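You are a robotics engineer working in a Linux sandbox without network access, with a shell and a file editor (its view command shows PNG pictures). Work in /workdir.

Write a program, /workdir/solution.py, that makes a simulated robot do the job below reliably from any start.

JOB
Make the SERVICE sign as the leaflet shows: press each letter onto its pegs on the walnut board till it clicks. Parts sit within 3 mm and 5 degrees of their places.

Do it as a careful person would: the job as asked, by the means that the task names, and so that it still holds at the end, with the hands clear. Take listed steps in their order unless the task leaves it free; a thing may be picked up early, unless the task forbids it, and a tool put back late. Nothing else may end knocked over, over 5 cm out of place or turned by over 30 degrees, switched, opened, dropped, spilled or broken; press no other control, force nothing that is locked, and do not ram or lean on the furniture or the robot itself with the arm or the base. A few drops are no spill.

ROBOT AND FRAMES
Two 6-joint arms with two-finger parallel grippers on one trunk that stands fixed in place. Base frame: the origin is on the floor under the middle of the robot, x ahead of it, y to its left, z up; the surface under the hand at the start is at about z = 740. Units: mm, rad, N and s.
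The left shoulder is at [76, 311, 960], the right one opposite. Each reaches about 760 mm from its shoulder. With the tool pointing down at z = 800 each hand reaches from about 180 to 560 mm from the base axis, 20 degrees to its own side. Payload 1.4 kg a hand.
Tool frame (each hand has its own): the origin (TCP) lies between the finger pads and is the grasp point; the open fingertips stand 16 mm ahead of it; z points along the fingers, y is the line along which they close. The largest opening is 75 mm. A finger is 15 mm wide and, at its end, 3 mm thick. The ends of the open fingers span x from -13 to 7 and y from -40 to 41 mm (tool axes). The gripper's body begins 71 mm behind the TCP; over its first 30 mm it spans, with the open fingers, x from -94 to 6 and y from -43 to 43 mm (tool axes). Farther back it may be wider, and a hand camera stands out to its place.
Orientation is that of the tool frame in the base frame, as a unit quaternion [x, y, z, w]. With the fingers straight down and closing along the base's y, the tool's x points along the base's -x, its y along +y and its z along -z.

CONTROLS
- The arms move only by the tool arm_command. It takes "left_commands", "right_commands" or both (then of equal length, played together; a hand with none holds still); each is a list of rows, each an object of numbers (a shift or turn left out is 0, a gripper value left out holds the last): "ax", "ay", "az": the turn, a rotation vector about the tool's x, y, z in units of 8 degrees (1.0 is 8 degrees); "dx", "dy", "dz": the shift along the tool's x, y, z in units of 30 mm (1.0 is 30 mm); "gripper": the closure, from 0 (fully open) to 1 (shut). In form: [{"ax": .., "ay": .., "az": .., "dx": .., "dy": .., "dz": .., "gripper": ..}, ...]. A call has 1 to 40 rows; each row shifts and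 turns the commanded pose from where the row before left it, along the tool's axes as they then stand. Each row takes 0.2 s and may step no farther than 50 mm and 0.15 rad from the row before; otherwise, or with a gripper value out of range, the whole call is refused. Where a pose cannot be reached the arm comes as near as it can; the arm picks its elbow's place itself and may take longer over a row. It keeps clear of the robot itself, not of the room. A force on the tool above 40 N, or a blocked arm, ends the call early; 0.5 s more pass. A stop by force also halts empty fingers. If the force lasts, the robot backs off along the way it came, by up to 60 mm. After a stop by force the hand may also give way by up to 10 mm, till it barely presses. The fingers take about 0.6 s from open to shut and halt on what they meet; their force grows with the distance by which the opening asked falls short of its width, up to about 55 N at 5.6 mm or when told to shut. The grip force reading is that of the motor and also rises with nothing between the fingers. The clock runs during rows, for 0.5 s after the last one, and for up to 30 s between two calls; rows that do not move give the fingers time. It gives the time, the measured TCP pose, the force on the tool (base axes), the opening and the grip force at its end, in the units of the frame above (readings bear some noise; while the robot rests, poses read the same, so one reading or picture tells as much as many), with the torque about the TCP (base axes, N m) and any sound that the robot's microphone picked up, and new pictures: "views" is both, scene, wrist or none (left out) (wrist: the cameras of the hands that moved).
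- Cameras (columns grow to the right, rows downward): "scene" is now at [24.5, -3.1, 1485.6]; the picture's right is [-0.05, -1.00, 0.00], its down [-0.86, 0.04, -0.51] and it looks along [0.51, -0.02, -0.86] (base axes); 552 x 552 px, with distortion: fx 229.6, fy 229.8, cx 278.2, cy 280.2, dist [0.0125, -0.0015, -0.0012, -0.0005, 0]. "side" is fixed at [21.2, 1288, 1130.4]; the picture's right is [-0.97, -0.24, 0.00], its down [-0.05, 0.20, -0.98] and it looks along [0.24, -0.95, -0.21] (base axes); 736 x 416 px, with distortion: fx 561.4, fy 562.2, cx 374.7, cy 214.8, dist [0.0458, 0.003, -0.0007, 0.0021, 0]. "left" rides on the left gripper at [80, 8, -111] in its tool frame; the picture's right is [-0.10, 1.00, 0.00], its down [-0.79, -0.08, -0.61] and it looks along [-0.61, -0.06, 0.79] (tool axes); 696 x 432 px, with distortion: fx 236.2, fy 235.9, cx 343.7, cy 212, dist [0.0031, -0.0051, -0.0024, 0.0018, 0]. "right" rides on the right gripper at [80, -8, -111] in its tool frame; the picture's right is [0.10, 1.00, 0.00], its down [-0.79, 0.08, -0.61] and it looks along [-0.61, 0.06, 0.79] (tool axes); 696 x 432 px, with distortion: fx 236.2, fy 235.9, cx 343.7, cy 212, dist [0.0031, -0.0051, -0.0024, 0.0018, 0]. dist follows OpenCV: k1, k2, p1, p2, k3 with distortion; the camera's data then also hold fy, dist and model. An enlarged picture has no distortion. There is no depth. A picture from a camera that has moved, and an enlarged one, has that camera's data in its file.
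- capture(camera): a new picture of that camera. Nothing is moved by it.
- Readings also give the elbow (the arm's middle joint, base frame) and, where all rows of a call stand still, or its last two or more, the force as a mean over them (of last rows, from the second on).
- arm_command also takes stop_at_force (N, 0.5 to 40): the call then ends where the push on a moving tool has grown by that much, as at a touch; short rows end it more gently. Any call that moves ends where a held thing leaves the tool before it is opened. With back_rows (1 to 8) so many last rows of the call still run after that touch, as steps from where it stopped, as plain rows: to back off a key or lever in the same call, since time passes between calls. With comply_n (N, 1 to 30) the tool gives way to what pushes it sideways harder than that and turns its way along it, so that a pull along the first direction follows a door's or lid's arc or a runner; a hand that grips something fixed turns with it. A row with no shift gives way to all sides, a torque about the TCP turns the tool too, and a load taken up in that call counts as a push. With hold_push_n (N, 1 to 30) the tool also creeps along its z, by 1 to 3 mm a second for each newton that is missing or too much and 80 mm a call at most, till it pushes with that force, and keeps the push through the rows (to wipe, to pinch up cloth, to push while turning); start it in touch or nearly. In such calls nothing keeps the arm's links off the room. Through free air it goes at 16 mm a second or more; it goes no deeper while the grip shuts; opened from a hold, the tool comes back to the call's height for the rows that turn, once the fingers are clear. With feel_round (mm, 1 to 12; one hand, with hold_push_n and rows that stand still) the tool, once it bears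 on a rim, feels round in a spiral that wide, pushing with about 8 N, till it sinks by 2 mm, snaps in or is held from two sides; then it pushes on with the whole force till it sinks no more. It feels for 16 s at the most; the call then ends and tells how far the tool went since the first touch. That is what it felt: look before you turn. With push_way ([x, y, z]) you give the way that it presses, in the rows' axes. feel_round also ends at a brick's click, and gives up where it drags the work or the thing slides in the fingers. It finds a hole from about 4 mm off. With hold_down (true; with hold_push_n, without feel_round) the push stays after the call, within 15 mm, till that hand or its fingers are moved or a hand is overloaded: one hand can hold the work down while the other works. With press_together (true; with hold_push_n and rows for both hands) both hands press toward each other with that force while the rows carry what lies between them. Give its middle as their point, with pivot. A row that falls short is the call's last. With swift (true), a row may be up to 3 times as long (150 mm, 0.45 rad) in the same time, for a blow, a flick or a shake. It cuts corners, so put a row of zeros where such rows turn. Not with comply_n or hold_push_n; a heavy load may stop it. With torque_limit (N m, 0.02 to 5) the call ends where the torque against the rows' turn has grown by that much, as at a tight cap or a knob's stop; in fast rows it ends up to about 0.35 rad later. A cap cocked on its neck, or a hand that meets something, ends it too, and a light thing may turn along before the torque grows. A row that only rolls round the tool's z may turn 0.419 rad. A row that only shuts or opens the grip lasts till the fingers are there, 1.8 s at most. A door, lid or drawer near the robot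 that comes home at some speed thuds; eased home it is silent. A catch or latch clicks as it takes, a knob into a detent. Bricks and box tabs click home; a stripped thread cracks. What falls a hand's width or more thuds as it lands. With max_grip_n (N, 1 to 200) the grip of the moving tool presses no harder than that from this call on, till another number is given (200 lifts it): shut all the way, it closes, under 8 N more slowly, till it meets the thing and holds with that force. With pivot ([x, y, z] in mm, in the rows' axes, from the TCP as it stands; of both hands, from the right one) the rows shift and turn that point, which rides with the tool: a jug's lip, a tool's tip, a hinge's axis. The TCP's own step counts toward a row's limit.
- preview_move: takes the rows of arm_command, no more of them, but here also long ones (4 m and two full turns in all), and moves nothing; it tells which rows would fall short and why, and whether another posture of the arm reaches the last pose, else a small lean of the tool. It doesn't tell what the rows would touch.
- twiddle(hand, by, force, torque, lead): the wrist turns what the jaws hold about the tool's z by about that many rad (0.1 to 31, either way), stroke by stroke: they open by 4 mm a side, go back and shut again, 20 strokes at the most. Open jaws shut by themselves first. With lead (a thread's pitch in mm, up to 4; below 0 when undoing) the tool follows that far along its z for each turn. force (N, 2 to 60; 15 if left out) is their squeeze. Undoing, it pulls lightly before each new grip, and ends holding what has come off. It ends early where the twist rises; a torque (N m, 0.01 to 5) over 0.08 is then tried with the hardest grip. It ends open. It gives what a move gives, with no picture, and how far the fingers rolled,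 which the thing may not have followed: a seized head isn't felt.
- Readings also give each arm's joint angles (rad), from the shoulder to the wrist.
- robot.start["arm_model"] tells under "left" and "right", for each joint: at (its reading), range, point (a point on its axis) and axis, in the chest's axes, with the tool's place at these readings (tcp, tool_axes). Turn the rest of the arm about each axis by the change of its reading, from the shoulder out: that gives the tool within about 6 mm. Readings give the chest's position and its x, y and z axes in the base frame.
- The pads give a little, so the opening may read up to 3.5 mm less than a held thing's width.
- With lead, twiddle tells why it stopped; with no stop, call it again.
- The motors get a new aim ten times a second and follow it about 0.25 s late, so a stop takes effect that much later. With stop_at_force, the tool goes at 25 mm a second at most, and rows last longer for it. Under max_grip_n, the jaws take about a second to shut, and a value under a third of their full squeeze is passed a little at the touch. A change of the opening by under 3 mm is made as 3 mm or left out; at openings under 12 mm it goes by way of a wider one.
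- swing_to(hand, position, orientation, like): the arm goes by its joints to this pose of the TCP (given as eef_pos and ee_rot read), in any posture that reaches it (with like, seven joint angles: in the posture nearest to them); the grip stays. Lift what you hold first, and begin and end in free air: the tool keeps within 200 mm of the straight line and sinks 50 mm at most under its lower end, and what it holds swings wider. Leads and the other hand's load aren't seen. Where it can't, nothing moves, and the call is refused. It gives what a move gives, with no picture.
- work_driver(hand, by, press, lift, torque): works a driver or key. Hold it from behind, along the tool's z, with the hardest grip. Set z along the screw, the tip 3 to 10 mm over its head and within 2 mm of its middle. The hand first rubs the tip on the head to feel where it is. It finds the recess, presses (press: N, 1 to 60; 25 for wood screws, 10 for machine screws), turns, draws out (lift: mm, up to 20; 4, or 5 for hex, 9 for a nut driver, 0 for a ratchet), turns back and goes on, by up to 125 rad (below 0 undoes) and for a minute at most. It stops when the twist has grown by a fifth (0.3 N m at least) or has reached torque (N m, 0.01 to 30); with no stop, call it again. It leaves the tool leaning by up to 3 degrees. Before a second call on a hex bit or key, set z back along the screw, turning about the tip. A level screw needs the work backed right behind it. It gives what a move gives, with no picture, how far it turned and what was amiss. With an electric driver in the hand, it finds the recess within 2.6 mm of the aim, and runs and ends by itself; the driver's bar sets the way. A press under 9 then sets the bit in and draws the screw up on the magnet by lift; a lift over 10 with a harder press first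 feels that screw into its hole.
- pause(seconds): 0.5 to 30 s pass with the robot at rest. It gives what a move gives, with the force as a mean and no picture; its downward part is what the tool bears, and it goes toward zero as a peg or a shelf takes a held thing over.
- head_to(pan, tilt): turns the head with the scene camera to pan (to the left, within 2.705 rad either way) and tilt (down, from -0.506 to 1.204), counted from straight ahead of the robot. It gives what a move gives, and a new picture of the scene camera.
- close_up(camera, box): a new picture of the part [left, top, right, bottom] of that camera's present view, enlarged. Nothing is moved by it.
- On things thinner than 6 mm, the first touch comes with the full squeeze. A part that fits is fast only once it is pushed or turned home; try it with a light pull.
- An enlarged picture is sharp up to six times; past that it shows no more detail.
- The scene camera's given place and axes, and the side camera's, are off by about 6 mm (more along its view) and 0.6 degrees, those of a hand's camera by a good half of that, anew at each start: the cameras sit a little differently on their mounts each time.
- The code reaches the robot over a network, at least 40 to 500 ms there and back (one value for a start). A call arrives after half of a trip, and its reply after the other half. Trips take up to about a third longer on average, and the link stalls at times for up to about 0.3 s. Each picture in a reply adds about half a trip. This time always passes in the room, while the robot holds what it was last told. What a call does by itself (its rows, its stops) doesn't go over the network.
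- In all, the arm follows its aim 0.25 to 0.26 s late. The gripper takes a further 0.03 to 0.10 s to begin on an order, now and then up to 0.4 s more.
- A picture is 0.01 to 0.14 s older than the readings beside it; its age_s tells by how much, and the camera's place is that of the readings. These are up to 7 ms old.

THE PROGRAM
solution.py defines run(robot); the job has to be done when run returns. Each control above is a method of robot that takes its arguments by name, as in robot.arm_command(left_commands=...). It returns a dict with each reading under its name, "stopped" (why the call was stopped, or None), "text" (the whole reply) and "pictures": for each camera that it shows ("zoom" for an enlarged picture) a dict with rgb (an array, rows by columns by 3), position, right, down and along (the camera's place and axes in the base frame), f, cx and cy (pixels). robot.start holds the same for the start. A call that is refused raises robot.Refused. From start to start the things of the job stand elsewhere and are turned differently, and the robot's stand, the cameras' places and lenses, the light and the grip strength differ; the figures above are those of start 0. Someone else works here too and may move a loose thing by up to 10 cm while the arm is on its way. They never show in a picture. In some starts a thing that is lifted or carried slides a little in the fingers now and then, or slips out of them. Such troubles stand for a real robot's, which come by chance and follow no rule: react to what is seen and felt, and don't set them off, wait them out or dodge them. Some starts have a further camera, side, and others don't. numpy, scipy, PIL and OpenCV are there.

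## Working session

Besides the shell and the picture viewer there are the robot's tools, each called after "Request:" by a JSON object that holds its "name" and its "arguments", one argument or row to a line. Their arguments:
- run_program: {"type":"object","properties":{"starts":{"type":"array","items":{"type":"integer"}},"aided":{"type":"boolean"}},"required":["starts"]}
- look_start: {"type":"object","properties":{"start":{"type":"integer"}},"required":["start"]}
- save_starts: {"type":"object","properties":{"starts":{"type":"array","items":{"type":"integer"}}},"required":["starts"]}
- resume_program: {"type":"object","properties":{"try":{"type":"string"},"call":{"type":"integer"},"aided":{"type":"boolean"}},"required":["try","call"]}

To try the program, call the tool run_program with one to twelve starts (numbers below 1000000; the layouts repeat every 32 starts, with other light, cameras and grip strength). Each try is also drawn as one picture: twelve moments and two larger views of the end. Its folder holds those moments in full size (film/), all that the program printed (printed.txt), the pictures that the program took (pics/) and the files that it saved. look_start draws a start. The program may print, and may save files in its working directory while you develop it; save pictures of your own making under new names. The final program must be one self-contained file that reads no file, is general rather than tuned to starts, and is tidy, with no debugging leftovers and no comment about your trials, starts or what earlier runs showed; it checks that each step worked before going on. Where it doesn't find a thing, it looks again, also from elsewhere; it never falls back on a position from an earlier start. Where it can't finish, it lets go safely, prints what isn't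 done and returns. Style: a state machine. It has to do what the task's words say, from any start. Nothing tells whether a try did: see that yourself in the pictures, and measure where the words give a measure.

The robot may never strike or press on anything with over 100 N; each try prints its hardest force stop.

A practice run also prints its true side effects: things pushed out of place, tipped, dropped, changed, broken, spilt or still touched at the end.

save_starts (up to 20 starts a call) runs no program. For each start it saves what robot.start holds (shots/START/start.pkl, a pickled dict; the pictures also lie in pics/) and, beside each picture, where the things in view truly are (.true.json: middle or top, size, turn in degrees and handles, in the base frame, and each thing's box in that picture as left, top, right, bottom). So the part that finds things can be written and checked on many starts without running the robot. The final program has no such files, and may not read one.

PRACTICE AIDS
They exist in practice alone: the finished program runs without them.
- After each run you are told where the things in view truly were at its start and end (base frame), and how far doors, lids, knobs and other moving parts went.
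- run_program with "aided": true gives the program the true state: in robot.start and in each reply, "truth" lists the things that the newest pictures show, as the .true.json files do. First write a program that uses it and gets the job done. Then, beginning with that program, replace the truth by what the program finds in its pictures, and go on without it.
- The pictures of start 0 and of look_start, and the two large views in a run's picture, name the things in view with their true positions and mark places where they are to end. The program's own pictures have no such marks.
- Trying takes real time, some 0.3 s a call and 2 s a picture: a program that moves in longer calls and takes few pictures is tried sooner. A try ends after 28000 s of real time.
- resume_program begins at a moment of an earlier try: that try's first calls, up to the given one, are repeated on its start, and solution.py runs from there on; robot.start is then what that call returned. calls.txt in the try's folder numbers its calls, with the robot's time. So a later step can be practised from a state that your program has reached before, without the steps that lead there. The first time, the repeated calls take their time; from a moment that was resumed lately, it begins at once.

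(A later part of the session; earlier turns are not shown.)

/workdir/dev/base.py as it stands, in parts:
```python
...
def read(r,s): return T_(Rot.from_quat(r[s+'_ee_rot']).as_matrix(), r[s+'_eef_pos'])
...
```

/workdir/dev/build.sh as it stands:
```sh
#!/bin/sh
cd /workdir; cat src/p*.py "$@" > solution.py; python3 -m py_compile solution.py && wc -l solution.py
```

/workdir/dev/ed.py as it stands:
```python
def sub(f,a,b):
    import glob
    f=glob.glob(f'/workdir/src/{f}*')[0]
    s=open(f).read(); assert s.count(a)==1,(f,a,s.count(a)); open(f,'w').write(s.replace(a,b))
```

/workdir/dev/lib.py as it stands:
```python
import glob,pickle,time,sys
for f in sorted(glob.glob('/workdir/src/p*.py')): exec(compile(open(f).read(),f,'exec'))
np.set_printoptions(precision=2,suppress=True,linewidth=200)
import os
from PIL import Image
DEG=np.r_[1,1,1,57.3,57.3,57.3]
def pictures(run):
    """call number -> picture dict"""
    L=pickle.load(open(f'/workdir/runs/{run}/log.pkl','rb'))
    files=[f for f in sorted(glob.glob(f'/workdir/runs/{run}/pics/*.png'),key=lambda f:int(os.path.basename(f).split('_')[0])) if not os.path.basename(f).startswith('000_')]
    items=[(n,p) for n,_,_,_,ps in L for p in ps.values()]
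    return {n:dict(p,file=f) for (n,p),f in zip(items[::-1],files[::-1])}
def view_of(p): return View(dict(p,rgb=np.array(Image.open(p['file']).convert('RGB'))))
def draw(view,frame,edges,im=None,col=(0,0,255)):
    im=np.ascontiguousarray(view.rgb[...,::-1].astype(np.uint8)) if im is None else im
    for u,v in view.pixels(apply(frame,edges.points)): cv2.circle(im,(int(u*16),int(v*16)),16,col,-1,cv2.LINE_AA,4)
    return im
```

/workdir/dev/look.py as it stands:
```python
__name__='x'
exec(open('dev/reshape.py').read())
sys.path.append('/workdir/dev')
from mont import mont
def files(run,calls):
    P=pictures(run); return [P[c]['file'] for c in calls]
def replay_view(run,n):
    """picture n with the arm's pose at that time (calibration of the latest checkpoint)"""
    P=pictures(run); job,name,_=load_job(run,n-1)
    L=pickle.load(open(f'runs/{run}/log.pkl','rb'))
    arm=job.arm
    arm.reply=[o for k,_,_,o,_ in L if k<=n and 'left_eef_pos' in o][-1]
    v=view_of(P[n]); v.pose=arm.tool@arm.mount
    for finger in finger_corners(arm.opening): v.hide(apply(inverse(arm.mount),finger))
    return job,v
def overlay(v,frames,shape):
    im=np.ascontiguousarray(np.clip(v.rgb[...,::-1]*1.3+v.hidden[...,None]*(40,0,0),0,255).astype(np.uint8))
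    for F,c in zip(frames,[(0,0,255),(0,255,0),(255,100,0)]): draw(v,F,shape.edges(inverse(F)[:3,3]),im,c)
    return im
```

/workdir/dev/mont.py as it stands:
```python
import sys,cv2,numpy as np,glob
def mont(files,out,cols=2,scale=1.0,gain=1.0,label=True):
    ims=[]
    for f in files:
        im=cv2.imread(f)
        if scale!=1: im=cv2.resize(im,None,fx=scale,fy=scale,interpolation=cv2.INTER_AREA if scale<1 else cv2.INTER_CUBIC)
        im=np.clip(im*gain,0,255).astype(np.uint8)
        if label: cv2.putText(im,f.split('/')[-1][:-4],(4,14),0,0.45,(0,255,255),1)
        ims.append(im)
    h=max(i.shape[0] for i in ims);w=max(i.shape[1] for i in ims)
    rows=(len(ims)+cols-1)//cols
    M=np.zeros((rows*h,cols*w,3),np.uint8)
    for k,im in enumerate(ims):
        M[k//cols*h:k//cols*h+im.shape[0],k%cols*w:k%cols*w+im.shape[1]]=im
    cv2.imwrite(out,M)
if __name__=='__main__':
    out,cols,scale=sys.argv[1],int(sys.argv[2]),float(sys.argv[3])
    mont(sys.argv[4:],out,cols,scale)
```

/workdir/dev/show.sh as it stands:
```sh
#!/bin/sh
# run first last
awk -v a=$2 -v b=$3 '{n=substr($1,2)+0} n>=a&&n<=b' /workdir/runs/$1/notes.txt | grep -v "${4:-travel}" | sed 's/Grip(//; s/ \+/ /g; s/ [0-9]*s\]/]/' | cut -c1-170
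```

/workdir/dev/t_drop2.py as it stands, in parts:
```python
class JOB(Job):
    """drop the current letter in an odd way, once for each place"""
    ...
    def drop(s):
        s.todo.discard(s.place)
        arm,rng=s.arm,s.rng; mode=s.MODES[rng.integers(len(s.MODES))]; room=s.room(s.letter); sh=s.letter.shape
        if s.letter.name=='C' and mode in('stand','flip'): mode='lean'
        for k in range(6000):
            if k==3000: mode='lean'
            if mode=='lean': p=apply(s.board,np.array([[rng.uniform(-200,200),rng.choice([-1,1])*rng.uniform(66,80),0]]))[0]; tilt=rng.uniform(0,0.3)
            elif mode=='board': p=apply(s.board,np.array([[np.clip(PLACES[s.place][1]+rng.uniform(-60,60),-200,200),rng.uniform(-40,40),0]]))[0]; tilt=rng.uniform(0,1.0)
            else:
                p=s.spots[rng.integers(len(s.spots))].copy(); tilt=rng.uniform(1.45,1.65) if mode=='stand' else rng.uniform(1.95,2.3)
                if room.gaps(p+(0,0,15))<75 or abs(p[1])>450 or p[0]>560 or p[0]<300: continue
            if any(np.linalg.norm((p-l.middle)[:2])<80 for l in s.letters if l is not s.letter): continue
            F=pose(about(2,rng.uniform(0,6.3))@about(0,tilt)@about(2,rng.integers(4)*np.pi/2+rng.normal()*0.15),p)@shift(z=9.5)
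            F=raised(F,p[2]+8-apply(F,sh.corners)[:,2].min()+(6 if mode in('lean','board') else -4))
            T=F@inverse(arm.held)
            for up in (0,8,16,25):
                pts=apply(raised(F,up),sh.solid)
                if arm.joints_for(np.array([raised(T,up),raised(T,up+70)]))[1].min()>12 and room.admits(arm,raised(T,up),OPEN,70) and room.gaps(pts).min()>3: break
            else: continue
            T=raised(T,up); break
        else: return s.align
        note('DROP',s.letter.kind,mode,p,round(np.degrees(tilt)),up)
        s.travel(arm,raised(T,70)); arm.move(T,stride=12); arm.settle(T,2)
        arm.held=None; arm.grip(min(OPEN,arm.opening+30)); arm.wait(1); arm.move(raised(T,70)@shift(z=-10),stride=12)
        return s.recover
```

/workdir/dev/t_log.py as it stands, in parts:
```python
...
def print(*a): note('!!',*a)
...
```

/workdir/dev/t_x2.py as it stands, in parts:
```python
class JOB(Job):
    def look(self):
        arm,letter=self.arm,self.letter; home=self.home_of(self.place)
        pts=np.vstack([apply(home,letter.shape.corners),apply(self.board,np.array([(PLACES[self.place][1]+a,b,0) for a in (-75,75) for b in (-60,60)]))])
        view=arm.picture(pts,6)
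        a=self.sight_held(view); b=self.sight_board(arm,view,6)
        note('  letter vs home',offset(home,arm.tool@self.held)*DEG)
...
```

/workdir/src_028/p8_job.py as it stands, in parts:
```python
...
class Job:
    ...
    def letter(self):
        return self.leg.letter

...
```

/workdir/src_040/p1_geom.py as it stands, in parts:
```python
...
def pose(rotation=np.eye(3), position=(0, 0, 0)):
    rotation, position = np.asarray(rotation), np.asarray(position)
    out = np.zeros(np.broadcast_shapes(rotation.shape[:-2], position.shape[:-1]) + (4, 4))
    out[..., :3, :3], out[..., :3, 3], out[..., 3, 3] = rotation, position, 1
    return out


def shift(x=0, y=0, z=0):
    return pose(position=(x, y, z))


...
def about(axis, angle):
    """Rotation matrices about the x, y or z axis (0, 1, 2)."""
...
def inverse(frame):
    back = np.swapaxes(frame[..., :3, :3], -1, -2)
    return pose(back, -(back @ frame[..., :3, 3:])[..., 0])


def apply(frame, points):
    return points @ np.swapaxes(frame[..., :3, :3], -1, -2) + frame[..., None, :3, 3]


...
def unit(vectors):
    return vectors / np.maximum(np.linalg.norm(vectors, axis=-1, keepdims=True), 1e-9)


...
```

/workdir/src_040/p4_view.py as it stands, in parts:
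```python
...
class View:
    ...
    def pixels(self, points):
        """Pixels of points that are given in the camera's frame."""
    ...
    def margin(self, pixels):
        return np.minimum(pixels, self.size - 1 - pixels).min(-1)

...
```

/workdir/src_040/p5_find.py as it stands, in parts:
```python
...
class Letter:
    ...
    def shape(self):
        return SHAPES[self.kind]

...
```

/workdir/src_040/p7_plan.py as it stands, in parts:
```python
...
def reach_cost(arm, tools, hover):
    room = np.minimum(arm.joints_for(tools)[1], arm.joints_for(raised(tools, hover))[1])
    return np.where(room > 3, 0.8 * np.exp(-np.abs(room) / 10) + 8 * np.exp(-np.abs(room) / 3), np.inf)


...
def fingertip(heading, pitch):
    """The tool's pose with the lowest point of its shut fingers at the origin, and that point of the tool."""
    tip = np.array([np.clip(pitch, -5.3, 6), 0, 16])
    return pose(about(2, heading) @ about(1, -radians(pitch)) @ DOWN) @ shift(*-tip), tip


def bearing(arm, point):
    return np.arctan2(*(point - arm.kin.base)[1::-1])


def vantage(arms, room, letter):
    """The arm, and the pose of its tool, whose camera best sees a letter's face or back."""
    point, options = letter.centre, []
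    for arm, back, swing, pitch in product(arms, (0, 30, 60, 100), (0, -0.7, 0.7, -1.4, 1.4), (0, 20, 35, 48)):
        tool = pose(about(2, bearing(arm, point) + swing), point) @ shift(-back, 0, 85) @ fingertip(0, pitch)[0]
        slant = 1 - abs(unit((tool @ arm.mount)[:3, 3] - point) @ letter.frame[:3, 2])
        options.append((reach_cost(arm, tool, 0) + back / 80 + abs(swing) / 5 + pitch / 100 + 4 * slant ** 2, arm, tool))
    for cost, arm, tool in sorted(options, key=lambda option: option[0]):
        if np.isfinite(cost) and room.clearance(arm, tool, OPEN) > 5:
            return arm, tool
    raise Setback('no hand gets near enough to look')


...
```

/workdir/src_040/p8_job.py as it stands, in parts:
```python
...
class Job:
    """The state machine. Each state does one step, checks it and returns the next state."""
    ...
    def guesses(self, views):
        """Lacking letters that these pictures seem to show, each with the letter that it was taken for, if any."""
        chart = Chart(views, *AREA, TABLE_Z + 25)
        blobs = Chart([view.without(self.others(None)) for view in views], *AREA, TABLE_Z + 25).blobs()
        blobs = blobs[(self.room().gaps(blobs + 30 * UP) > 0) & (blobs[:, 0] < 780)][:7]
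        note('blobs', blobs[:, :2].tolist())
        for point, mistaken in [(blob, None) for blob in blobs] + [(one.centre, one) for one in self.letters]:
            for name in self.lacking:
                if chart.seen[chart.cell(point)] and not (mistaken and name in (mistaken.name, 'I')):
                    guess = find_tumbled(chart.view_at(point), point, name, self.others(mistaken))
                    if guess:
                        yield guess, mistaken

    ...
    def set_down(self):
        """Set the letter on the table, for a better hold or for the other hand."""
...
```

View /workdir/runs/040_start5/film.png

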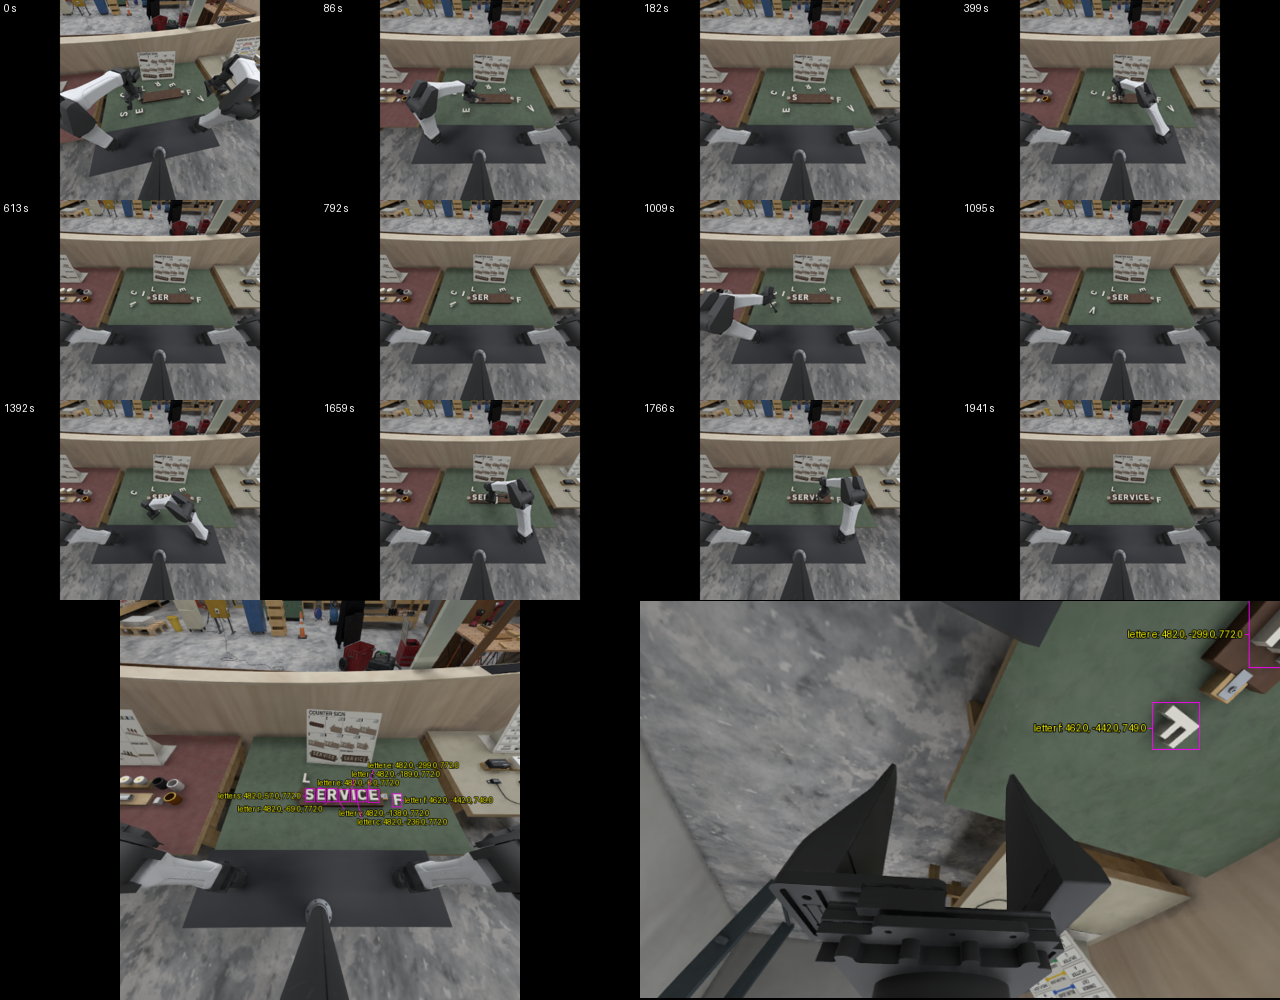

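```bash
cd /workdir; dev/show.sh 040_start5 380 530 'travel\|arch\|sink\|  drag\|tumbled . \[\]' | head -70; dev/show.sh 040_start5 550 570 'travel\|arch\|sink';  dev/show.sh 040_start3 120 143 'travel\|arch\|sink';  dev/show.sh 040_start3 715 733 'travel\|arch\|sink'; dev/show.sh 040_start3 800 815 'travel\|arch\|sink'
```

```text
[381] tumbled V [np.float64(0.62), np.float64(0.62), np.float64(0.62)]
[381] GUESS V [408.25 293.76 757.17] [-0.61 -0.79 0. ] lying I
[386] blobs []
[388] blobs [[486.0, 128.0], [436.0, -60.0], [522.0, -332.0], [438.0, 60.0], [518.0, -222.0], [770.0, 36.0], [584.0, -680.0]]
[391] blobs [[514.0, 718.0], [470.0, 122.0], [150.0, 632.0], [290.0, 468.0], [334.0, 272.0], [368.0, 466.0], [340.0, 214.0]]
[393] blobs [[540.0, -146.0], [540.0, -216.0], [150.0, -614.0], [186.0, -720.0], [400.0, -720.0], [738.0, -124.0], [594.0, -654.0]]
[396] blobs [[486.0, -370.0], [420.0, -720.0], [646.0, -720.0], [536.0, -216.0], [732.0, -302.0], [746.0, -118.0]]
[398] blobs [[484.0, 128.0], [534.0, 718.0], [414.0, 322.0], [538.0, -160.0], [436.0, 64.0], [506.0, 466.0], [726.0, -256.0]]
[398] tumbled V [np.float64(0.71), np.float64(0.71), np.float64(0.71)]
[398] GUESS V [411.05 304.65 752.33] [0.65 0.76 0.01] None
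[401] tumbled V [np.float64(0.59), np.float64(0.59), np.float64(0.59)]
[402] tilted letter V 0.9 0.0 [ 0.35 -0.09 0.98 -0.76 0.04 -0.07]
[407] survey [ 489.72 -119.02 760.7 ] [('lying I', [556.0, 197.0, 754.0]), ('C', [566.0, 310.0, 759.0]), ('L', [623.0, 81.0, 759.0]), ('E', [614.0, -276.0, 759.0]), ('F',
[411] blobs [[484.0, 128.0], [484.0, -364.0], [380.0, 292.0], [656.0, 498.0], [350.0, -720.0], [766.0, -720.0], [546.0, -138.0]]
[411] tumbled V [np.float64(0.79), np.float64(0.79), np.float64(0.79)]
[411] GUESS V [413.56 290.98 749.84] [0.61 0.79 0. ] lying I
[415] blobs [[518.0, 122.0], [376.0, 290.0], [414.0, 48.0], [716.0, 94.0], [632.0, -18.0], [354.0, -214.0], [354.0, -216.0]]
[415] tumbled V [np.float64(0.76), np.float64(0.76), np.float64(0.76)]
[415] GUESS V [409.06 288.75 757. ] [0.61 0.79 0. ] lying I
[419] blobs [[470.0, 160.0], [374.0, 316.0], [382.0, 520.0], [492.0, 524.0], [202.0, 544.0], [150.0, 582.0], [424.0, 718.0]]
[419] tumbled V [np.float64(0.59), np.float64(0.59), np.float64(0.59)]
[419] GUESS V [388.75 307.91 778.72] [0.58 0.82 0.03] None
[421] tumbled V [np.float64(0.62), np.float64(0.62), np.float64(0.62)]
[422] tilted letter V 0.94 0.0 [ 0.39 -0.2 0.84 -0.48 0.15 -0.16]
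[427] survey [ 489.72 -119.02 760.7 ] [('lying I', [556.0, 197.0, 754.0]), ('C', [566.0, 310.0, 759.0]), ('L', [623.0, 81.0, 759.0]), ('E', [614.0, -276.0, 759.0]), ('F',
[431] blobs [[484.0, 128.0], [484.0, -364.0], [380.0, 292.0], [656.0, 500.0], [348.0, -720.0], [630.0, -720.0], [150.0, 718.0]]
[431] tumbled V [np.float64(0.79), np.float64(0.79), np.float64(0.79)]
[431] GUESS V [413.64 291.05 749.68] [0.61 0.79 0. ] lying I
[435] blobs [[518.0, 120.0], [376.0, 288.0], [150.0, -554.0], [490.0, -282.0], [252.0, -718.0], [252.0, -720.0], [250.0, -718.0]]
[435] tumbled V [np.float64(0.75), np.float64(0.75), np.float64(0.75)]
[435] GUESS V [408.99 288.13 756.68] [-0.61 -0.79 0. ] lying I
[439] blobs [[470.0, 160.0], [374.0, 316.0], [382.0, 520.0], [492.0, 522.0], [200.0, 544.0], [150.0, 580.0], [462.0, 718.0]]
[439] tumbled V [np.float64(0.64), np.float64(0.64), np.float64(0.64)]
[439] GUESS V [407.92 293.47 757.68] [-0.61 -0.79 0.01] lying I
[443] blobs []
[445] blobs [[486.0, 128.0], [526.0, -336.0], [436.0, -56.0], [438.0, 58.0], [520.0, -226.0], [772.0, 38.0], [584.0, -690.0]]
[445] tumbled V [np.float64(0.89)]
[445] GUESS V [ 473.2 -432.05 744.08] [-0.02 -0.32 0.95] F
[450] blobs [[518.0, 718.0], [472.0, 124.0], [150.0, 718.0], [150.0, 628.0], [712.0, -260.0], [332.0, 266.0], [360.0, 470.0]]
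[452] blobs [[540.0, -146.0], [150.0, -586.0], [540.0, -222.0], [246.0, -720.0], [398.0, -720.0], [738.0, -126.0], [564.0, -664.0]]
[454] blobs [[486.0, -370.0], [416.0, -720.0], [646.0, -720.0], [536.0, -216.0], [734.0, -298.0], [746.0, -120.0], [738.0, -186.0]]
[456] blobs [[530.0, 718.0], [482.0, 128.0], [412.0, 324.0], [680.0, 194.0], [438.0, 66.0], [538.0, -156.0], [486.0, 466.0]]
[456] tumbled V [np.float64(0.69), np.float64(0.69)]
[456] GUESS V [408.54 304.25 753.11] [0.6 0.8 0.04] None
[459] tumbled V [np.float64(0.61), np.float64(0.6), np.float64(0.6)]
[460] tilted letter V 0.91 0.0 [-0.65 0.27 -0.57 0.64 0.11 -0.06]
[465] survey [ 489.72 -119.02 760.7 ] [('C', [566.0, 310.0, 759.0]), ('lying I', [556.0, 197.0, 754.0]), ('L', [623.0, 81.0, 759.0]), ('E', [614.0, -276.0, 759.0]), ('F',
[469] blobs [[484.0, 128.0], [484.0, -364.0], [380.0, 292.0], [654.0, 498.0], [370.0, -720.0], [630.0, -720.0], [778.0, -720.0]]
[469] tumbled V [np.float64(0.62)]
[469] GUESS V [411.67 287.45 755.28] [0.55 0.84 0.07] None
[471] tumbled V [np.float64(0.61), np.float64(0.61), np.float64(0.61)]
[472] tilted letter V 0.88 0.0 [-0.6 -0.3 -1.42 0.07 -0.1 0.11]
[477] survey [ 489.72 -119.02 760.7 ] [('C', [566.0, 310.0, 759.0]), ('lying I', [556.0, 197.0, 754.0]), ('L', [623.0, 81.0, 759.0]), ('E', [614.0, -276.0, 759.0]), ('F',
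[481] blobs [[484.0, 128.0], [484.0, -364.0], [380.0, 292.0], [656.0, 500.0], [714.0, -720.0], [778.0, -720.0], [470.0, -720.0]]
[481] tumbled V [np.float64(0.79), np.float64(0.79), np.float64(0.79)]
[481] GUESS V [413.65 291.06 749.66] [0.61 0.79 0. ] lying I
[483] tumbled V [np.float64(0.62), np.float64(0.62), np.float64(0.62)]
[484] tilted letter V 0.77 0.9817604 [-2.96 -4.23 -4.15 1.66 -1.34 -1.07]
[484] holes V [1.01 1. ]
[484] EXAMINED V [415. 291.07 755.12] [-0.59 -0.81 -0.02] False
[484] PLAN V [409.39 283.4 754.89] 3.0 left x=np.float64(20.0), y=np.float64(30.0), degrees=0, width=19.0, style='pinch', gap=11) True 0 None
[486] tilted letter V 0.96 1.0 [ 1.08 5.47 2.14 -1.41 0.76 0.72]
[488] tilted letter V 0.96 1.0 [ 0.09 -0.52 0.12 -0.1 -0.06 0.29]
[495] shut 18.1 58.2 [ 0.62 -0.37 0.89 0.05 -0.03 0.16]
[496] TIP [316.33 302.25 784.46] [ 0. -0.74 -0.67] face [ 0. -0.67 0.74] foot 743.0 [ 22. 41.35 113.94 48.72 43.54 32.43]
[510] survey [ 489.72 -119.02 760.7 ] [('C', [566.0, 310.0, 759.0]), ('lying I', [556.0, 197.0, 754.0]), ('V', [343.0, 281.0, 759.0]), ('L', [622.0, 81.0, 759.0]), ('E', 
[510] PLAN V [342.59 280.72 759. ] 2.18 left x=16.8, y=24, degrees=-14.7, width=14, style='snug', gap=4.5) False 0 (array([310., 60.]), 68)
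[512] letter V 0.96 0.97 [ 1.82 0.85 0.27 0.66 0.27 -0.73]
[512] holes V [1. 1.]
[514] letter V 1.0 0.93 [-0.19 0.18 -0.3 -0.04 0.05 0.26]
[566] shut 13.3 58.8 [-0.06 0.38 -0.75 -0.11 0.04 0.11]
[567] >> stopped in row 4 (right hand): the held thing left the tool; the commanded pose is now the measured one ['stopped in row 4 (right hand): the held thing left the 
[567] !! grasp: right arm: the letter slipped out
[121] survey [491.81 27.35 760.7 ] [('C', [322.0, 103.0, 759.0]), ('V', [613.0, -441.0, 759.0]), ('R', [587.0, -280.0, 759.0]), ('L', [625.0, 227.0, 759.0]), ('lying I', 
[125] blobs [[486.0, -218.0], [486.0, 272.0], [484.0, 136.0], [748.0, 718.0], [736.0, -582.0], [618.0, 718.0], [536.0, 718.0]]
[125] tumbled E []
[125] tumbled E []
[125] tumbled E [np.float64(0.89), np.float64(0.89), np.float64(0.89)]
[125] GUESS E [479.7 136.34 767.81] [-0.02 -0. 1. ] None
[127] tumbled E [np.float64(0.95), np.float64(0.95), np.float64(0.95)]
[128] letter E 0.99 0.86 [ 0.06 -0.02 0.08 -0.03 0.03 -0.02]
[128] board 0.91 [ 1.35 -2.57 0.55 -0.7 0.07 -0.03]
[128] holes E [0.99 1. 1.01 1. ]
[128] EXAMINED E [478.19 135.58 770.37] [-0. -0. 1.] False
[128] PLAN E [478.15 135.57 779.87] 1.06 left x=-2, y=0, degrees=0, width=40, style='snug', gap=9.0) True 0 None
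[130] letter E 1.0 0.89 [-0.65 1.71 -0.92 0.39 -0.26 -0.32]
[130] board 0.89 [ 1.64 -0.33 -0.96 0.09 0.08 -0.28]
[130] holes E [1. 0.98 0.99 1.01]
[133] letter E 1.0 0.9 [-0.23 0.67 0.29 0.19 0.05 0.16]
[133] board 0.92 [ 0.65 0.07 0.45 -0.07 -0.13 0.16]
[140] shut 39.6 57.8 [-0.21 0.81 0.85 -0.07 0.14 -0.03]
[142] >> stopped in row 1 (left hand): the held thing left the tool; the commanded pose is now the measured one ['stopped in row 1 (left hand): the held thing left the to
[142] !! grasp: left arm: the letter slipped out
[718] letter C 1.0 0.98 [-1.37 -0.57 -1.56 0.01 -0.06 0.3 ]
[718] board 0.98 [-1.05 -1.2 -0.23 0.06 0.06 0.23]
[718] INSPECT C [-0.15 0.11 -0.55 0.42 -0.1 0.14] True
[718] PLAN E [ 622.05 -198.82 759. ] 2.38 right x=-2, y=0, degrees=0, width=40, style='snug', gap=9.0) False 20 (array([ 520., -450.]), 158)
[720] letter E 1.0 0.91 [-3.29 -2.16 -0.76 -0.5 0.27 -0.35]
[720] holes E [1. 1.01 0.99 0.99]
[722] letter E 1.0 0.9 [ 0.02 -0.74 0.18 -0.24 0.13 0.02]
[730] shut 39.4 58.1 [ 0.43 -1. 1.23 0.12 -0.3 -0.14]
[732] >> stopped in row 1 (right hand): the held thing left the tool; the commanded pose is now the measured one ['stopped in row 1 (right hand): the held thing left the 
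[732] !! grasp: right arm: the letter slipped out
[800] tumbled E [np.float64(0.85), np.float64(0.85), np.float64(0.85)]
[801] tilted letter E 0.92 1.0 [-0.07 0.1 0.01 0.03 -0.01 -0.01]
[801] holes E [1. 1. 1. 1.]
[801] EXAMINED E [570.66 -82.21 763.92] [ 0.42 -0.02 0.91] False
[801] PLAN E [574.65 -82.36 772.55] 2.83 right x=-2, y=0, degrees=0, width=40, style='snug', gap=9.0) True 48 (array([310., -90.]), 23)
[803] tilted letter E 0.98 1.0 [ 1.09 -1.02 -0.06 -0.07 -0.16 0.14]
[806] tilted letter E 0.99 1.0 [ 0.41 0.45 0.01 -0.09 0.09 0.07]
[813] shut 39.4 57.7 [-0.87 0.15 0.06 -0.25 0.11 0.26]
[814] >> stopped in row 4 (right hand): the held thing left the tool; the commanded pose is now the measured one ['stopped in row 4 (right hand): the held thing left the 
[814] !! grasp: right arm: the letter slipped out
```

```bash
cd /workdir; cat dev/reshape.py | head -40; python3 - <<'E'
exec(open('dev/lib.py').read()); exec(open('dev/look.py').read())
P=pictures('040_start5'); print([k for k in P if 370<k<490])
ks=[k for k in P if k in (383,384,401,413,417,421,483,486)]
ims=[cv2.resize(cv2.imread(P[k]['file']),(330,330)) for k in ks]
print(ks); cv2.imwrite('/tmp/v.png',np.hstack(ims[:6]))
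E
```

```text
exec(open('dev/lib.py').read())
import re
exec(open('dev/t_log.py').read().split('def run(')[0].replace('def note','def _note').replace('def print','def _print'))
def note(*a): pass
def load_job(run,call):
    f=max((f for f in glob.glob(f'runs/{run}/ck_*.pkl') if int(f.split('ck_')[1].split('_')[0])<=call),key=lambda f:(int(f.split('ck_')[1].split('_')[0]),os.path.getmtime(f)))
    return _load(f,None)
JOB=Job
def seated_views(run):
    P=pictures(run)
    for l in open(f'runs/{run}/notes.txt'):
        m=re.match(r'\[(\d+) \d+s\] INSPECT (\w).*True',l)
        if not m: continue
        n=int(m.group(1)); job,name,_=_load(f'runs/{run}/ck_{n-1}_inspect.pkl',None)
        arm=job.arm; v=view_of(P[n]); v.pose=arm.tool@arm.mount
        for finger in finger_corners(arm.opening): v.hide(apply(inverse(arm.mount),finger))
        keep=v.hidden.copy(); shape=SHAPES[m.group(2)]
        v.hide(apply(inverse(v.pose)@job.goal,shape.corners))
        b=track_board(v,inverse(v.pose)@job.board,job.place,8); v.hidden=keep
        yield m.group(2),v,b.frame@seat(job.place),b.share,P[n]['file']
if __name__=='__main__':
    data={}
    for run in [d.split('/')[-1] for a in sys.argv[1:] for d in glob.glob(f'runs/{a}*')]:
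        for kind,v,F,share,f in seated_views(run):
            g=lattice(np.arange(-34,34,0.125),np.arange(42,-42,-0.125)); px=v.pixels(apply(F,g))
            data.setdefault(kind,[]).append((v.sample(v.rgb,px),v.shows(px),F,v,share))
    tiles=[]
    for kind,items in data.items():
        ims=np.array([i[0]/np.percentile(i[0][i[1]],90) for i in items]); w=np.array([i[1] for i in items])[...,None]
        im=np.uint8(np.clip((ims*w).sum(0)/np.maximum(w.sum(0),1)*220,0,255))[...,::-1].copy()
        for x,y,_ in SHAPES[kind].rim.points: cv2.circle(im,(int((x+34)*8*16),int((42-y)*8*16)),24,(0,0,255),-1,cv2.LINE_AA,4)
        tiles.append(im); print(kind,len(items),[round(i[4],2) for i in items])
    cv2.imwrite('view/shapes.png',np.vstack([np.hstack(tiles[:3]),np.hstack(tiles[3:6])]))
[488, 486, 484, 483, 481, 480, 479, 478, 477, 476, 475, 474, 472, 471, 469, 468, 467, 466, 465, 464, 463, 462, 460, 459, 456, 454, 452, 450, 448, 445, 443, 441, 439, 437, 435, 433, 431, 430, 429, 428, 427, 426, 425, 424, 422, 421, 419, 417, 415, 413, 411, 410, 409, 408, 407, 406, 405, 404, 402, 401, 398, 396, 393, 391, 388, 386, 384, 381, 379, 377, 375, 373]
[486, 483, 421, 417, 413, 401, 384]
```

View /tmp/v.png

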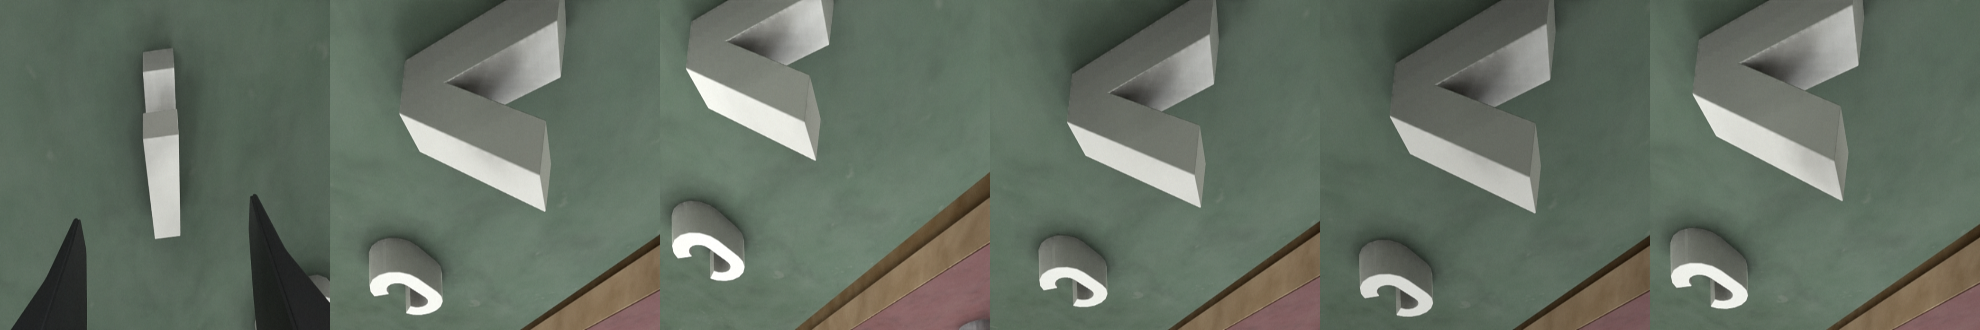

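```bash
cd /workdir; python3 - <<'E'
exec(open('dev/ed.py').read())
sub('p7','''    point, options = letter.centre, []
    for arm, back, swing, pitch in product(arms, (0, 30, 60, 100), (0, -0.7, 0.7, -1.4, 1.4), (0, 20, 35, 48)):
        tool = pose(about(2, bearing(arm, point) + swing), point) @ shift(-back, 0, 85) @ fingertip(0, pitch)[0]
        slant = 1 - abs(unit((tool @ arm.mount)[:3, 3] - point) @ letter.frame[:3, 2])
        options.append((reach_cost(arm, tool, 0) + back / 80 + abs(swing) / 5 + pitch / 100 + 4 * slant ** 2, arm, tool))
''','''    point, options = letter.centre, []
    for arm, back, swing, pitch in product(arms, (0, 30, 60, 100, 140), (0, -0.7, 0.7, -1.4, 1.4), (0, 20, 35, 48)):
        tool = pose(about(2, bearing(arm, point) + swing), point) @ shift(-back, 0, 85) @ fingertip(0, pitch)[0]
        seen = inverse(tool @ arm.mount) @ letter.frame
        slant = 1 - abs(unit(seen[:3, 3]) @ seen[:3, 2])
        cut_off = np.exp(-arm.lens.margin(arm.lens.pixels(apply(seen, letter.shape.corners))).min() / 20)
        cost = back / 80 + abs(swing) / 5 + pitch / 100 + 4 * slant ** 2 + 2 * cut_off
        options.append((reach_cost(arm, tool, 0) + cost, arm, tool))
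''')
sub('p8','''        for point, mistaken in [(blob, None) for blob in blobs] + [(one.centre, one) for one in self.letters]:
''','''        bars = [one for one in self.letters if one.kind == 'lying I']  # the top of a standing letter passes for one
        places = [(blob, next((bar for bar in bars if np.linalg.norm(bar.centre - blob) < 60), None)) for blob in blobs]
        for point, mistaken in places + [(one.centre, one) for one in self.letters]:
''')
s=open('dev/t_drop2.py').read()
s=s.replace("            if k==3000: mode='lean'\n","            if k==3000: mode={'stand':'flip','flip':'stand'}.get(mode,'lean')\n")
s=s.replace("for up in (0,8,16,25):","for up in (0,8,16,25,35):")
s=s.replace("if s.letter.name=='C' and mode in('stand','flip'): mode='lean'","if s.letter.name=='C' and mode in('stand','flip'): return s.align")
open('dev/t_drop2.py','w').write(s)
E
cat > /tmp/tail.py <<'E'
JOB.MODES=['stand','flip']
JOB.set_down=lambda s: s.drop if s.place in s.todo else Job.set_down(s)
E
dev/build.sh dev/t_log.py dev/t_drop2.py /tmp/tail.py
```

```text
2164 solution.py
```

Request:
{"name": "run_program", "arguments": {
  "starts": [0,4,6,7]
}}

```text
start 0: the program ran to its end; ended at 741 s after 403 calls; force stops 0; side effects: none; picture: runs/041_start0/film.png
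truly, at the start (base frame, mm): letter s middle [567.0, 363.0, 749.0], turned -164.0 degrees; letter e middle [455.0, 261.0, 749.0], turned 5.0 degrees; letter r middle [570.0, -74.0, 749.0], turned 17.0 degrees; letter v middle [283.0, -292.0, 749.0], turned -13.0 degrees; letter i middle [214.0, 344.0, 747.0], turned -93.0 degrees; letter c middle [346.0, 279.0, 749.0], turned 119.0 degrees; letter e middle [541.0, -487.0, 749.0], turned 8.0 degrees; letter f middle [412.0, -392.0, 749.0], turned -96.0 degrees; letter l middle [565.0, 130.0, 749.0], turned -95.0 degrees
truly, at the end (base frame, mm): letter s middle [432.0, 107.0, 772.0], turned -90.0 degrees; letter e middle [305.0, 531.0, 749.0], turned 130.0 degrees; letter r middle [344.0, 398.0, 776.0], turned -124.0 degrees; letter v middle [283.0, -292.0, 749.0], turned -13.0 degrees; letter i middle [214.0, 344.0, 747.0], turned -93.0 degrees; letter c middle [346.0, 279.0, 749.0], turned 119.0 degrees; letter e middle [432.0, 44.0, 772.0], turned -90.0 degrees; letter f middle [412.0, -392.0, 749.0], turned -96.0 degrees
placed 2

start 4: the program ran to its end; ended at 1429 s after 894 calls; force stops 0; side effects: none; picture: runs/041_start4/film.png
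truly, at the start (base frame, mm): letter s middle [671.0, -66.0, 749.0], turned -16.0 degrees; letter e middle [318.0, -85.0, 749.0], turned 175.0 degrees; letter r middle [652.0, -174.0, 749.0], turned -29.0 degrees; letter v middle [287.0, -505.0, 749.0], turned -55.0 degrees; letter i middle [619.0, 379.0, 747.0], turned -125.0 degrees; letter c middle [495.0, 301.0, 749.0], turned -111.0 degrees; letter e middle [357.0, -337.0, 749.0], turned 144.0 degrees; letter l middle [615.0, 80.0, 749.0], turned -95.0 degrees; letter f middle [462.0, -442.0, 749.0], turned -96.0 degrees
truly, at the end (base frame, mm): letter s middle [482.0, 57.0, 772.0], turned 90.0 degrees; letter e middle [482.0, -6.0, 772.0], turned -90.0 degrees; letter r middle [482.0, -69.0, 772.0], turned -90.0 degrees; letter v middle [482.0, -138.0, 772.0], turned -90.0 degrees; letter i middle [482.0, -189.0, 772.0], turned 90.0 degrees; letter c middle [482.0, -236.0, 772.0], turned -91.0 degrees; letter e middle [482.0, -299.0, 772.0], turned -90.0 degrees; letter f middle [462.0, -442.0, 749.0], turned -96.0 degrees
placed 7

start 6: the program ran to its end; ended at 1117 s after 654 calls; force stops 0; side effects: none; picture: runs/041_start6/film.png
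truly, at the start (base frame, mm): letter s middle [569.0, 280.0, 749.0], turned 44.0 degrees; letter e middle [542.0, 62.0, 749.0], turned 27.0 degrees; letter r middle [582.0, -209.0, 749.0], turned -100.0 degrees; letter v middle [254.0, -7.0, 749.0], turned -18.0 degrees; letter i middle [289.0, 248.0, 747.0], turned 150.0 degrees; letter c middle [542.0, 405.0, 749.0], turned 41.0 degrees; letter e middle [454.0, -452.0, 749.0], turned -27.0 degrees; letter f middle [412.0, -342.0, 749.0], turned -96.0 degrees
truly, at the end (base frame, mm): letter s middle [432.0, 157.0, 772.0], turned 90.0 degrees; letter e middle [432.0, -199.0, 772.0], turned -90.0 degrees; letter r middle [432.0, 31.0, 772.0], turned -90.0 degrees; letter v middle [432.0, -38.0, 772.0], turned -90.0 degrees; letter i middle [432.0, -89.0, 772.0], turned -90.0 degrees; letter c middle [432.0, -137.0, 772.0], turned -91.0 degrees; letter e middle [432.0, 94.0, 772.0], turned -90.0 degrees; letter f middle [412.0, -342.0, 749.0], turned -96.0 degrees
placed 7

start 7: the program ran to its end; ended at 500 s after 222 calls; force stops 0; side effects: none; picture: runs/041_start7/film.png
truly, at the start (base frame, mm): letter s middle [386.0, 380.0, 749.0], turned 152.0 degrees; letter e middle [583.0, 134.0, 749.0], turned 102.0 degrees; letter r middle [561.0, -198.0, 749.0], turned 27.0 degrees; letter v middle [307.0, -464.0, 749.0], turned -77.0 degrees; letter i middle [647.0, 291.0, 747.0], turned -86.0 degrees; letter c middle [302.0, 495.0, 749.0], turned 92.0 degrees; letter e middle [644.0, -331.0, 749.0], turned -3.0 degrees; letter f middle [412.0, -292.0, 749.0], turned -96.0 degrees
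truly, at the end (base frame, mm): letter s middle [432.0, 207.0, 772.0], turned 90.0 degrees; letter e middle [482.0, 443.0, 776.0], turned -141.0 degrees; letter r middle [561.0, -198.0, 749.0], turned 27.0 degrees; letter v middle [307.0, -464.0, 749.0], turned -77.0 degrees; letter i middle [647.0, 291.0, 747.0], turned -86.0 degrees; letter c middle [302.0, 495.0, 749.0], turned 92.0 degrees; letter e middle [644.0, -331.0, 749.0], turned -3.0 degrees
placed 1
```

```bash
cd /workdir; python3 dev/summ.py 041 | cut -c1-1200; dev/show.sh 041_start0 250 403 'travel\|arch\|sink\|  drag\|tumbled . \[\]' | head -50;  dev/show.sh 041_start7 90 403 'travel\|arch\|sink\|  drag\|tumbled . \[\]' | head -40
```

```text
041_start0 Sl [STAND] bSl> bSl tip x bSlP tip Sl p El [STAND] El> Er> <205 grasp: E is not where it was> Er p Rl> [STAND] x RlP x RlP x RlP x RlP x RlP x RlP x RlP x RlP x RlP x RlP x RlP x RlP x RlP x RlP x RlP x RlP x RlP x RlP x RlP x RlP x RlP x RlP x END2 403c 740s
041_start4 SrR> [STAND] x bSrP tip Sr> Sl p El [STAND] x ElP tip El <236 approach: E is not where it was> El p Rr> [STAND] x bRlP tip Rl> Rr p Vr [STAND] x VlP tip Vl> Vr p il> [STAND] <587 drop: left arm: stopped in row 3 (left hand): arm was blocked (forearm> il Il> Ir p Cl> <707 insert: C does not go onto its pegs> Cr> Cr p Er [STAND] El> Er p END7 894c 1428s
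041_start6 Sl p Er [STAND] Er p Rr [STAND] Rr p Vr <233 approach: V is not where it was> Vr [STAND] x VlP tip Vl> Vr p il> [STAND] il Il p Cl> <479 align: left arm: it fell short> Cl> Cr p El> [STAND] El> Er p END7 654c 1116s
041_start7 Sl <26 approach: S is not where it was> Sl p El> [STAND] x ElP x ElP x ElP x ElP x ElP x ElP x ElP x ElP x ElP x ElP x ElP x ElP x ElP x ElP x ElP x ElP x ElP x ElP x ElP x ElP x ElP x ElP x END1 222c 500s
[253] press 12.0 [439.48 41.77 796.11] [ 1.4 0.3 15.1]
[254] >> None ['heard: snap']
[254] press 16.0 [438.86 41.16 793.84] [ 0.1 -1.1 18.3]
[258] letter E 1.0 0.92 [-1.32 -0.83 -1.13 0.01 -0.02 0.22]
[258] board 0.99 [-1.55 -0.72 -0.04 0.02 0.02 0.2 ]
[258] INSPECT E [-0.17 0.26 -0.49 0.15 -0.1 0.04] True
[258] PLAN R [575.71 -76.52 759. ] 2.96 left x=-0.8, y=13, degrees=0, width=47.4, style='snug', gap=9.0) False 48 (array([520., 360.]), 180)
[261] letter R 0.99 0.96 [-3.11 -3.43 2. -0.19 0.24 -0.07]
[263] letter R 1.0 0.96 [-0.08 0.05 0.56 -0.08 0.12 0.06]
[271] shut 46.4 54.5 [ 0.23 0.86 0.23 -0.06 0.29 -0.11]
[273] DROP R stand [340. 390. 740.] 94 0
[284] survey [437.47 -72.79 760.7 ] [('C', [350.0, 276.0, 759.0]), ('L', [570.0, 127.0, 759.0]), ('V', [289.0, -295.0, 759.0]), ('F', [418.0, -395.0, 759.0]), ('E', [309.
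[288] blobs [[432.0, 174.0], [434.0, -318.0], [328.0, 368.0], [624.0, 542.0], [702.0, 610.0], [710.0, -672.0], [494.0, -86.0]]
[288] tumbled R [np.float64(0.74), np.float64(0.72), np.float64(0.68)]
[288] GUESS R [345.98 389.64 766.32] [ 0.78 -0.63 0.02] None
[290] tumbled R [np.float64(0.78), np.float64(0.78), np.float64(0.78)]
[291] tilted letter R 0.95 0.9891342 [-0.1 0.08 0.02 -0.03 0.05 -0. ]
[291] EXAMINED R [348.52 395.7 774.7 ] [-0.83 0.56 0.01] False
[291] PLAN R [340.66 401.05 774.81] 3.0 left x=np.float64(0.0), y=np.float64(30.0), degrees=0, width=19.0, style='pinch', gap=11) False 0 None
[293] tilted letter R 0.85 0.0 [ 2.39 2.1 1.56 0.51 -0.38 0.34]
[293] GUESS R [348.52 395.7 774.7 ] [-0.83 0.56 0.01] R
[295] tumbled R [np.float64(0.79), np.float64(0.79), np.float64(0.79)]
[296] tilted letter R 0.96 0.99105525 [ 0.48 -0.23 0.26 -0.18 0.45 0.25]
[296] EXAMINED R [347.37 396.57 774.32] [-0.83 0.56 0.01] False
[296] PLAN R [339.48 401.85 774.44] 3.03 left x=np.float64(0.0), y=np.float64(30.0), degrees=0, width=19.0, style='pinch', gap=11) False 10 None
[298] tilted letter R 0.74 0.0 [ 0.18 -1.1 -0.57 0.35 -0.33 0.02]
[298] GUESS R [347.37 396.57 774.32] [-0.83 0.56 0.01] R
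[300] tumbled R [np.float64(0.79), np.float64(0.79), np.float64(0.79)]
[301] tilted letter R 0.94 0.9913015 [-0.07 0.06 -0.05 -0.03 0.08 -0.01]
[301] EXAMINED R [347.92 396.79 774.6 ] [-0.83 0.56 0.01] False
[301] PLAN R [340.05 402.11 774.7 ] 3.04 left x=np.float64(0.0), y=np.float64(30.0), degrees=0, width=19.0, style='pinch', gap=11) False -12 None
[303] tilted letter R 0.75 0.0 [ 4.87 4.48 1. 0.38 -0.87 0.52]
[303] GUESS R [347.92 396.79 774.6 ] [-0.83 0.56 0.01] R
[305] tumbled R [np.float64(0.77), np.float64(0.77), np.float64(0.77)]
[306] tilted letter R 0.96 0.99084294 [-0.05 0.05 -0.03 -0.04 0.04 0.01]
[306] EXAMINED R [348.09 396.7 774.57] [-0.83 0.56 0.01] False
[306] PLAN R [340.23 402.02 774.67] 3.11 left x=np.float64(0.0), y=np.float64(30.0), degrees=0, width=19.0, style='pinch', gap=11) False 20 None
[308] tilted letter R 0.8 0.0 [-0.84 -1.85 -0.12 0. 0.16 1.75]
[308] GUESS R [348.09 396.7 774.57] [-0.83 0.56 0.01] R
[310] tumbled R [np.float64(0.78), np.float64(0.78), np.float64(0.78)]
[311] tilted letter R 0.96 0.99122155 [ 0.51 -0.21 -0.18 -0.17 0.27 0.1 ]
[311] EXAMINED R [347.56 396.69 774.3 ] [-0.83 0.56 0.01] False
[311] PLAN R [339.68 402. 774.42] 3.2 left x=np.float64(0.0), y=np.float64(30.0), degrees=0, width=19.0, style='pinch', gap=11) False -24 None
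[313] tilted letter R 0.85 0.0 [ 5.68 5.26 1.08 0.75 -0.35 -1.23]
[313] GUESS R [347.56 396.69 774.3 ] [-0.83 0.56 0.01] R
[315] tumbled R [np.float64(0.79), np.float64(0.79), np.float64(0.79)]
[316] tilted letter R 0.96 0.9892487 [-0.1 0.07 -0.04 -0.05 0.05 0. ]
[316] EXAMINED R [348.09 396.43 774.58] [-0.83 0.56 0.01] False
[316] PLAN R [340.22 401.75 774.68] 3.22 left x=np.float64(0.0), y=np.float64(30.0), degrees=0, width=19.0, style='pinch', gap=11) False 28 None
[319] tilted letter R 0.98 0.0 [-0.31 0.04 0.13 0.43 -0.2 0.08]
[92] shut 39.4 57.9 [ 1.21 0.65 1.12 0.13 -0.17 0.04]
[94] DROP E stand [490. 450. 740.] 93 25
[104] survey [437.92 25.53 760.7 ] [('C', [303.0, 489.0, 759.0]), ('R', [569.0, -202.0, 759.0]), ('V', [318.0, -469.0, 759.0]), ('L', [569.0, 227.0, 759.0]), ('E', [655.0
[108] blobs [[436.0, -220.0], [430.0, 270.0], [150.0, 642.0], [462.0, 418.0], [494.0, 24.0], [718.0, 718.0], [704.0, -582.0]]
[108] tumbled E [np.float64(0.75), np.float64(0.75), np.float64(0.75)]
[108] GUESS E [465.29 420.85 780.08] [ 0.65 -0.76 -0.02] None
[110] tumbled E [np.float64(0.66), np.float64(0.66), np.float64(0.66)]
[111] tilted letter E 0.86 0.99907315 [-0.02 -0.04 0.03 -0.01 0.04 0.01]
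[111] holes E [1. 1. 1.02 1. ]
[111] EXAMINED E [485.77 440.54 774.68] [-0.63 0.78 0.01] False
[111] PLAN E [479.79 447.92 774.79] 3.03 left x=np.float64(0.0), y=np.float64(30.0), degrees=0, width=19.0, style='pinch', gap=11) False 10 None
[113] tilted letter E 0.96 0.0 [0.23 0.55 1.41 0.37 0.31 0.3 ]
[113] GUESS E [485.77 440.54 774.68] [-0.63 0.78 0.01] E
[115] tumbled E [np.float64(0.67), np.float64(0.67), np.float64(0.67)]
[116] tilted letter E 0.82 1.0 [ 0.02 0. -0.05 -0.02 0.03 -0. ]
[116] holes E [0.99 1. 1.01 1.01]
[116] EXAMINED E [484.79 441.84 774.55] [-0.64 0.77 0.01] False
[116] PLAN E [478.74 449.16 774.65] 3.04 left x=np.float64(0.0), y=np.float64(30.0), degrees=0, width=19.0, style='pinch', gap=11) False 0 None
[118] tilted letter E 0.96 0.0 [ 0.04 1.16 -1.59 0.17 -0.6 1.02]
[118] GUESS E [484.79 441.84 774.55] [-0.64 0.77 0.01] E
[120] tumbled E [np.float64(0.68), np.float64(0.68), np.float64(0.68)]
[121] tilted letter E 0.84 0.9999985 [ 0.01 -0.06 -0.12 -0.1 0.07 0. ]
[121] holes E [0.99 1. 1. 1. ]
[121] EXAMINED E [484.38 442.83 774.88] [-0.64 0.77 0.01] False
[121] PLAN E [478.34 450.16 774.99] 3.11 left x=np.float64(0.0), y=np.float64(30.0), degrees=0, width=19.0, style='pinch', gap=11) False 20 None
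[123] tilted letter E 0.97 0.0 [ 0.05 0.89 -3.01 0.35 -0.23 0.8 ]
[123] GUESS E [484.38 442.83 774.88] [-0.64 0.77 0.01] E
[125] tumbled E [np.float64(0.67), np.float64(0.67), np.float64(0.67)]
[126] tilted letter E 0.82 1.0 [ 0.06 -0.03 -0.09 -0.05 0.07 -0. ]
[126] holes E [1. 1. 1. 1.01]
[126] EXAMINED E [484.3 442.68 774.56] [-0.64 0.77 0.01] False
[126] PLAN E [478.24 450. 774.66] 3.22 left x=np.float64(0.0), y=np.float64(30.0), degrees=0, width=19.0, style='pinch', gap=11) False 28 None
[128] tilted letter E 0.97 0.0 [-0.36 1.33 -2.78 0.36 -0.37 0.78]
[128] GUESS E [484.3 442.68 774.56] [-0.64 0.77 0.01] E
[130] tumbled E [np.float64(0.65), np.float64(0.65), np.float64(0.65)]
[131] tilted letter E 0.83 1.0 [ 0.05 0.01 -0.08 -0.05 0. 0.01]
[131] holes E [0.99 1. 1.01 1. ]
[131] EXAMINED E [484.46 442.55 774.76] [-0.64 0.77 0.01] False
[131] PLAN E [478.41 449.87 774.86] 3.34 left x=np.float64(0.0), y=np.float64(30.0), degrees=0, width=19.0, style='pinch', gap=11) False 35 None
[133] tilted letter E 0.89 0.0 [-0.94 2.02 -2.83 0.51 -0.26 0.55]
```

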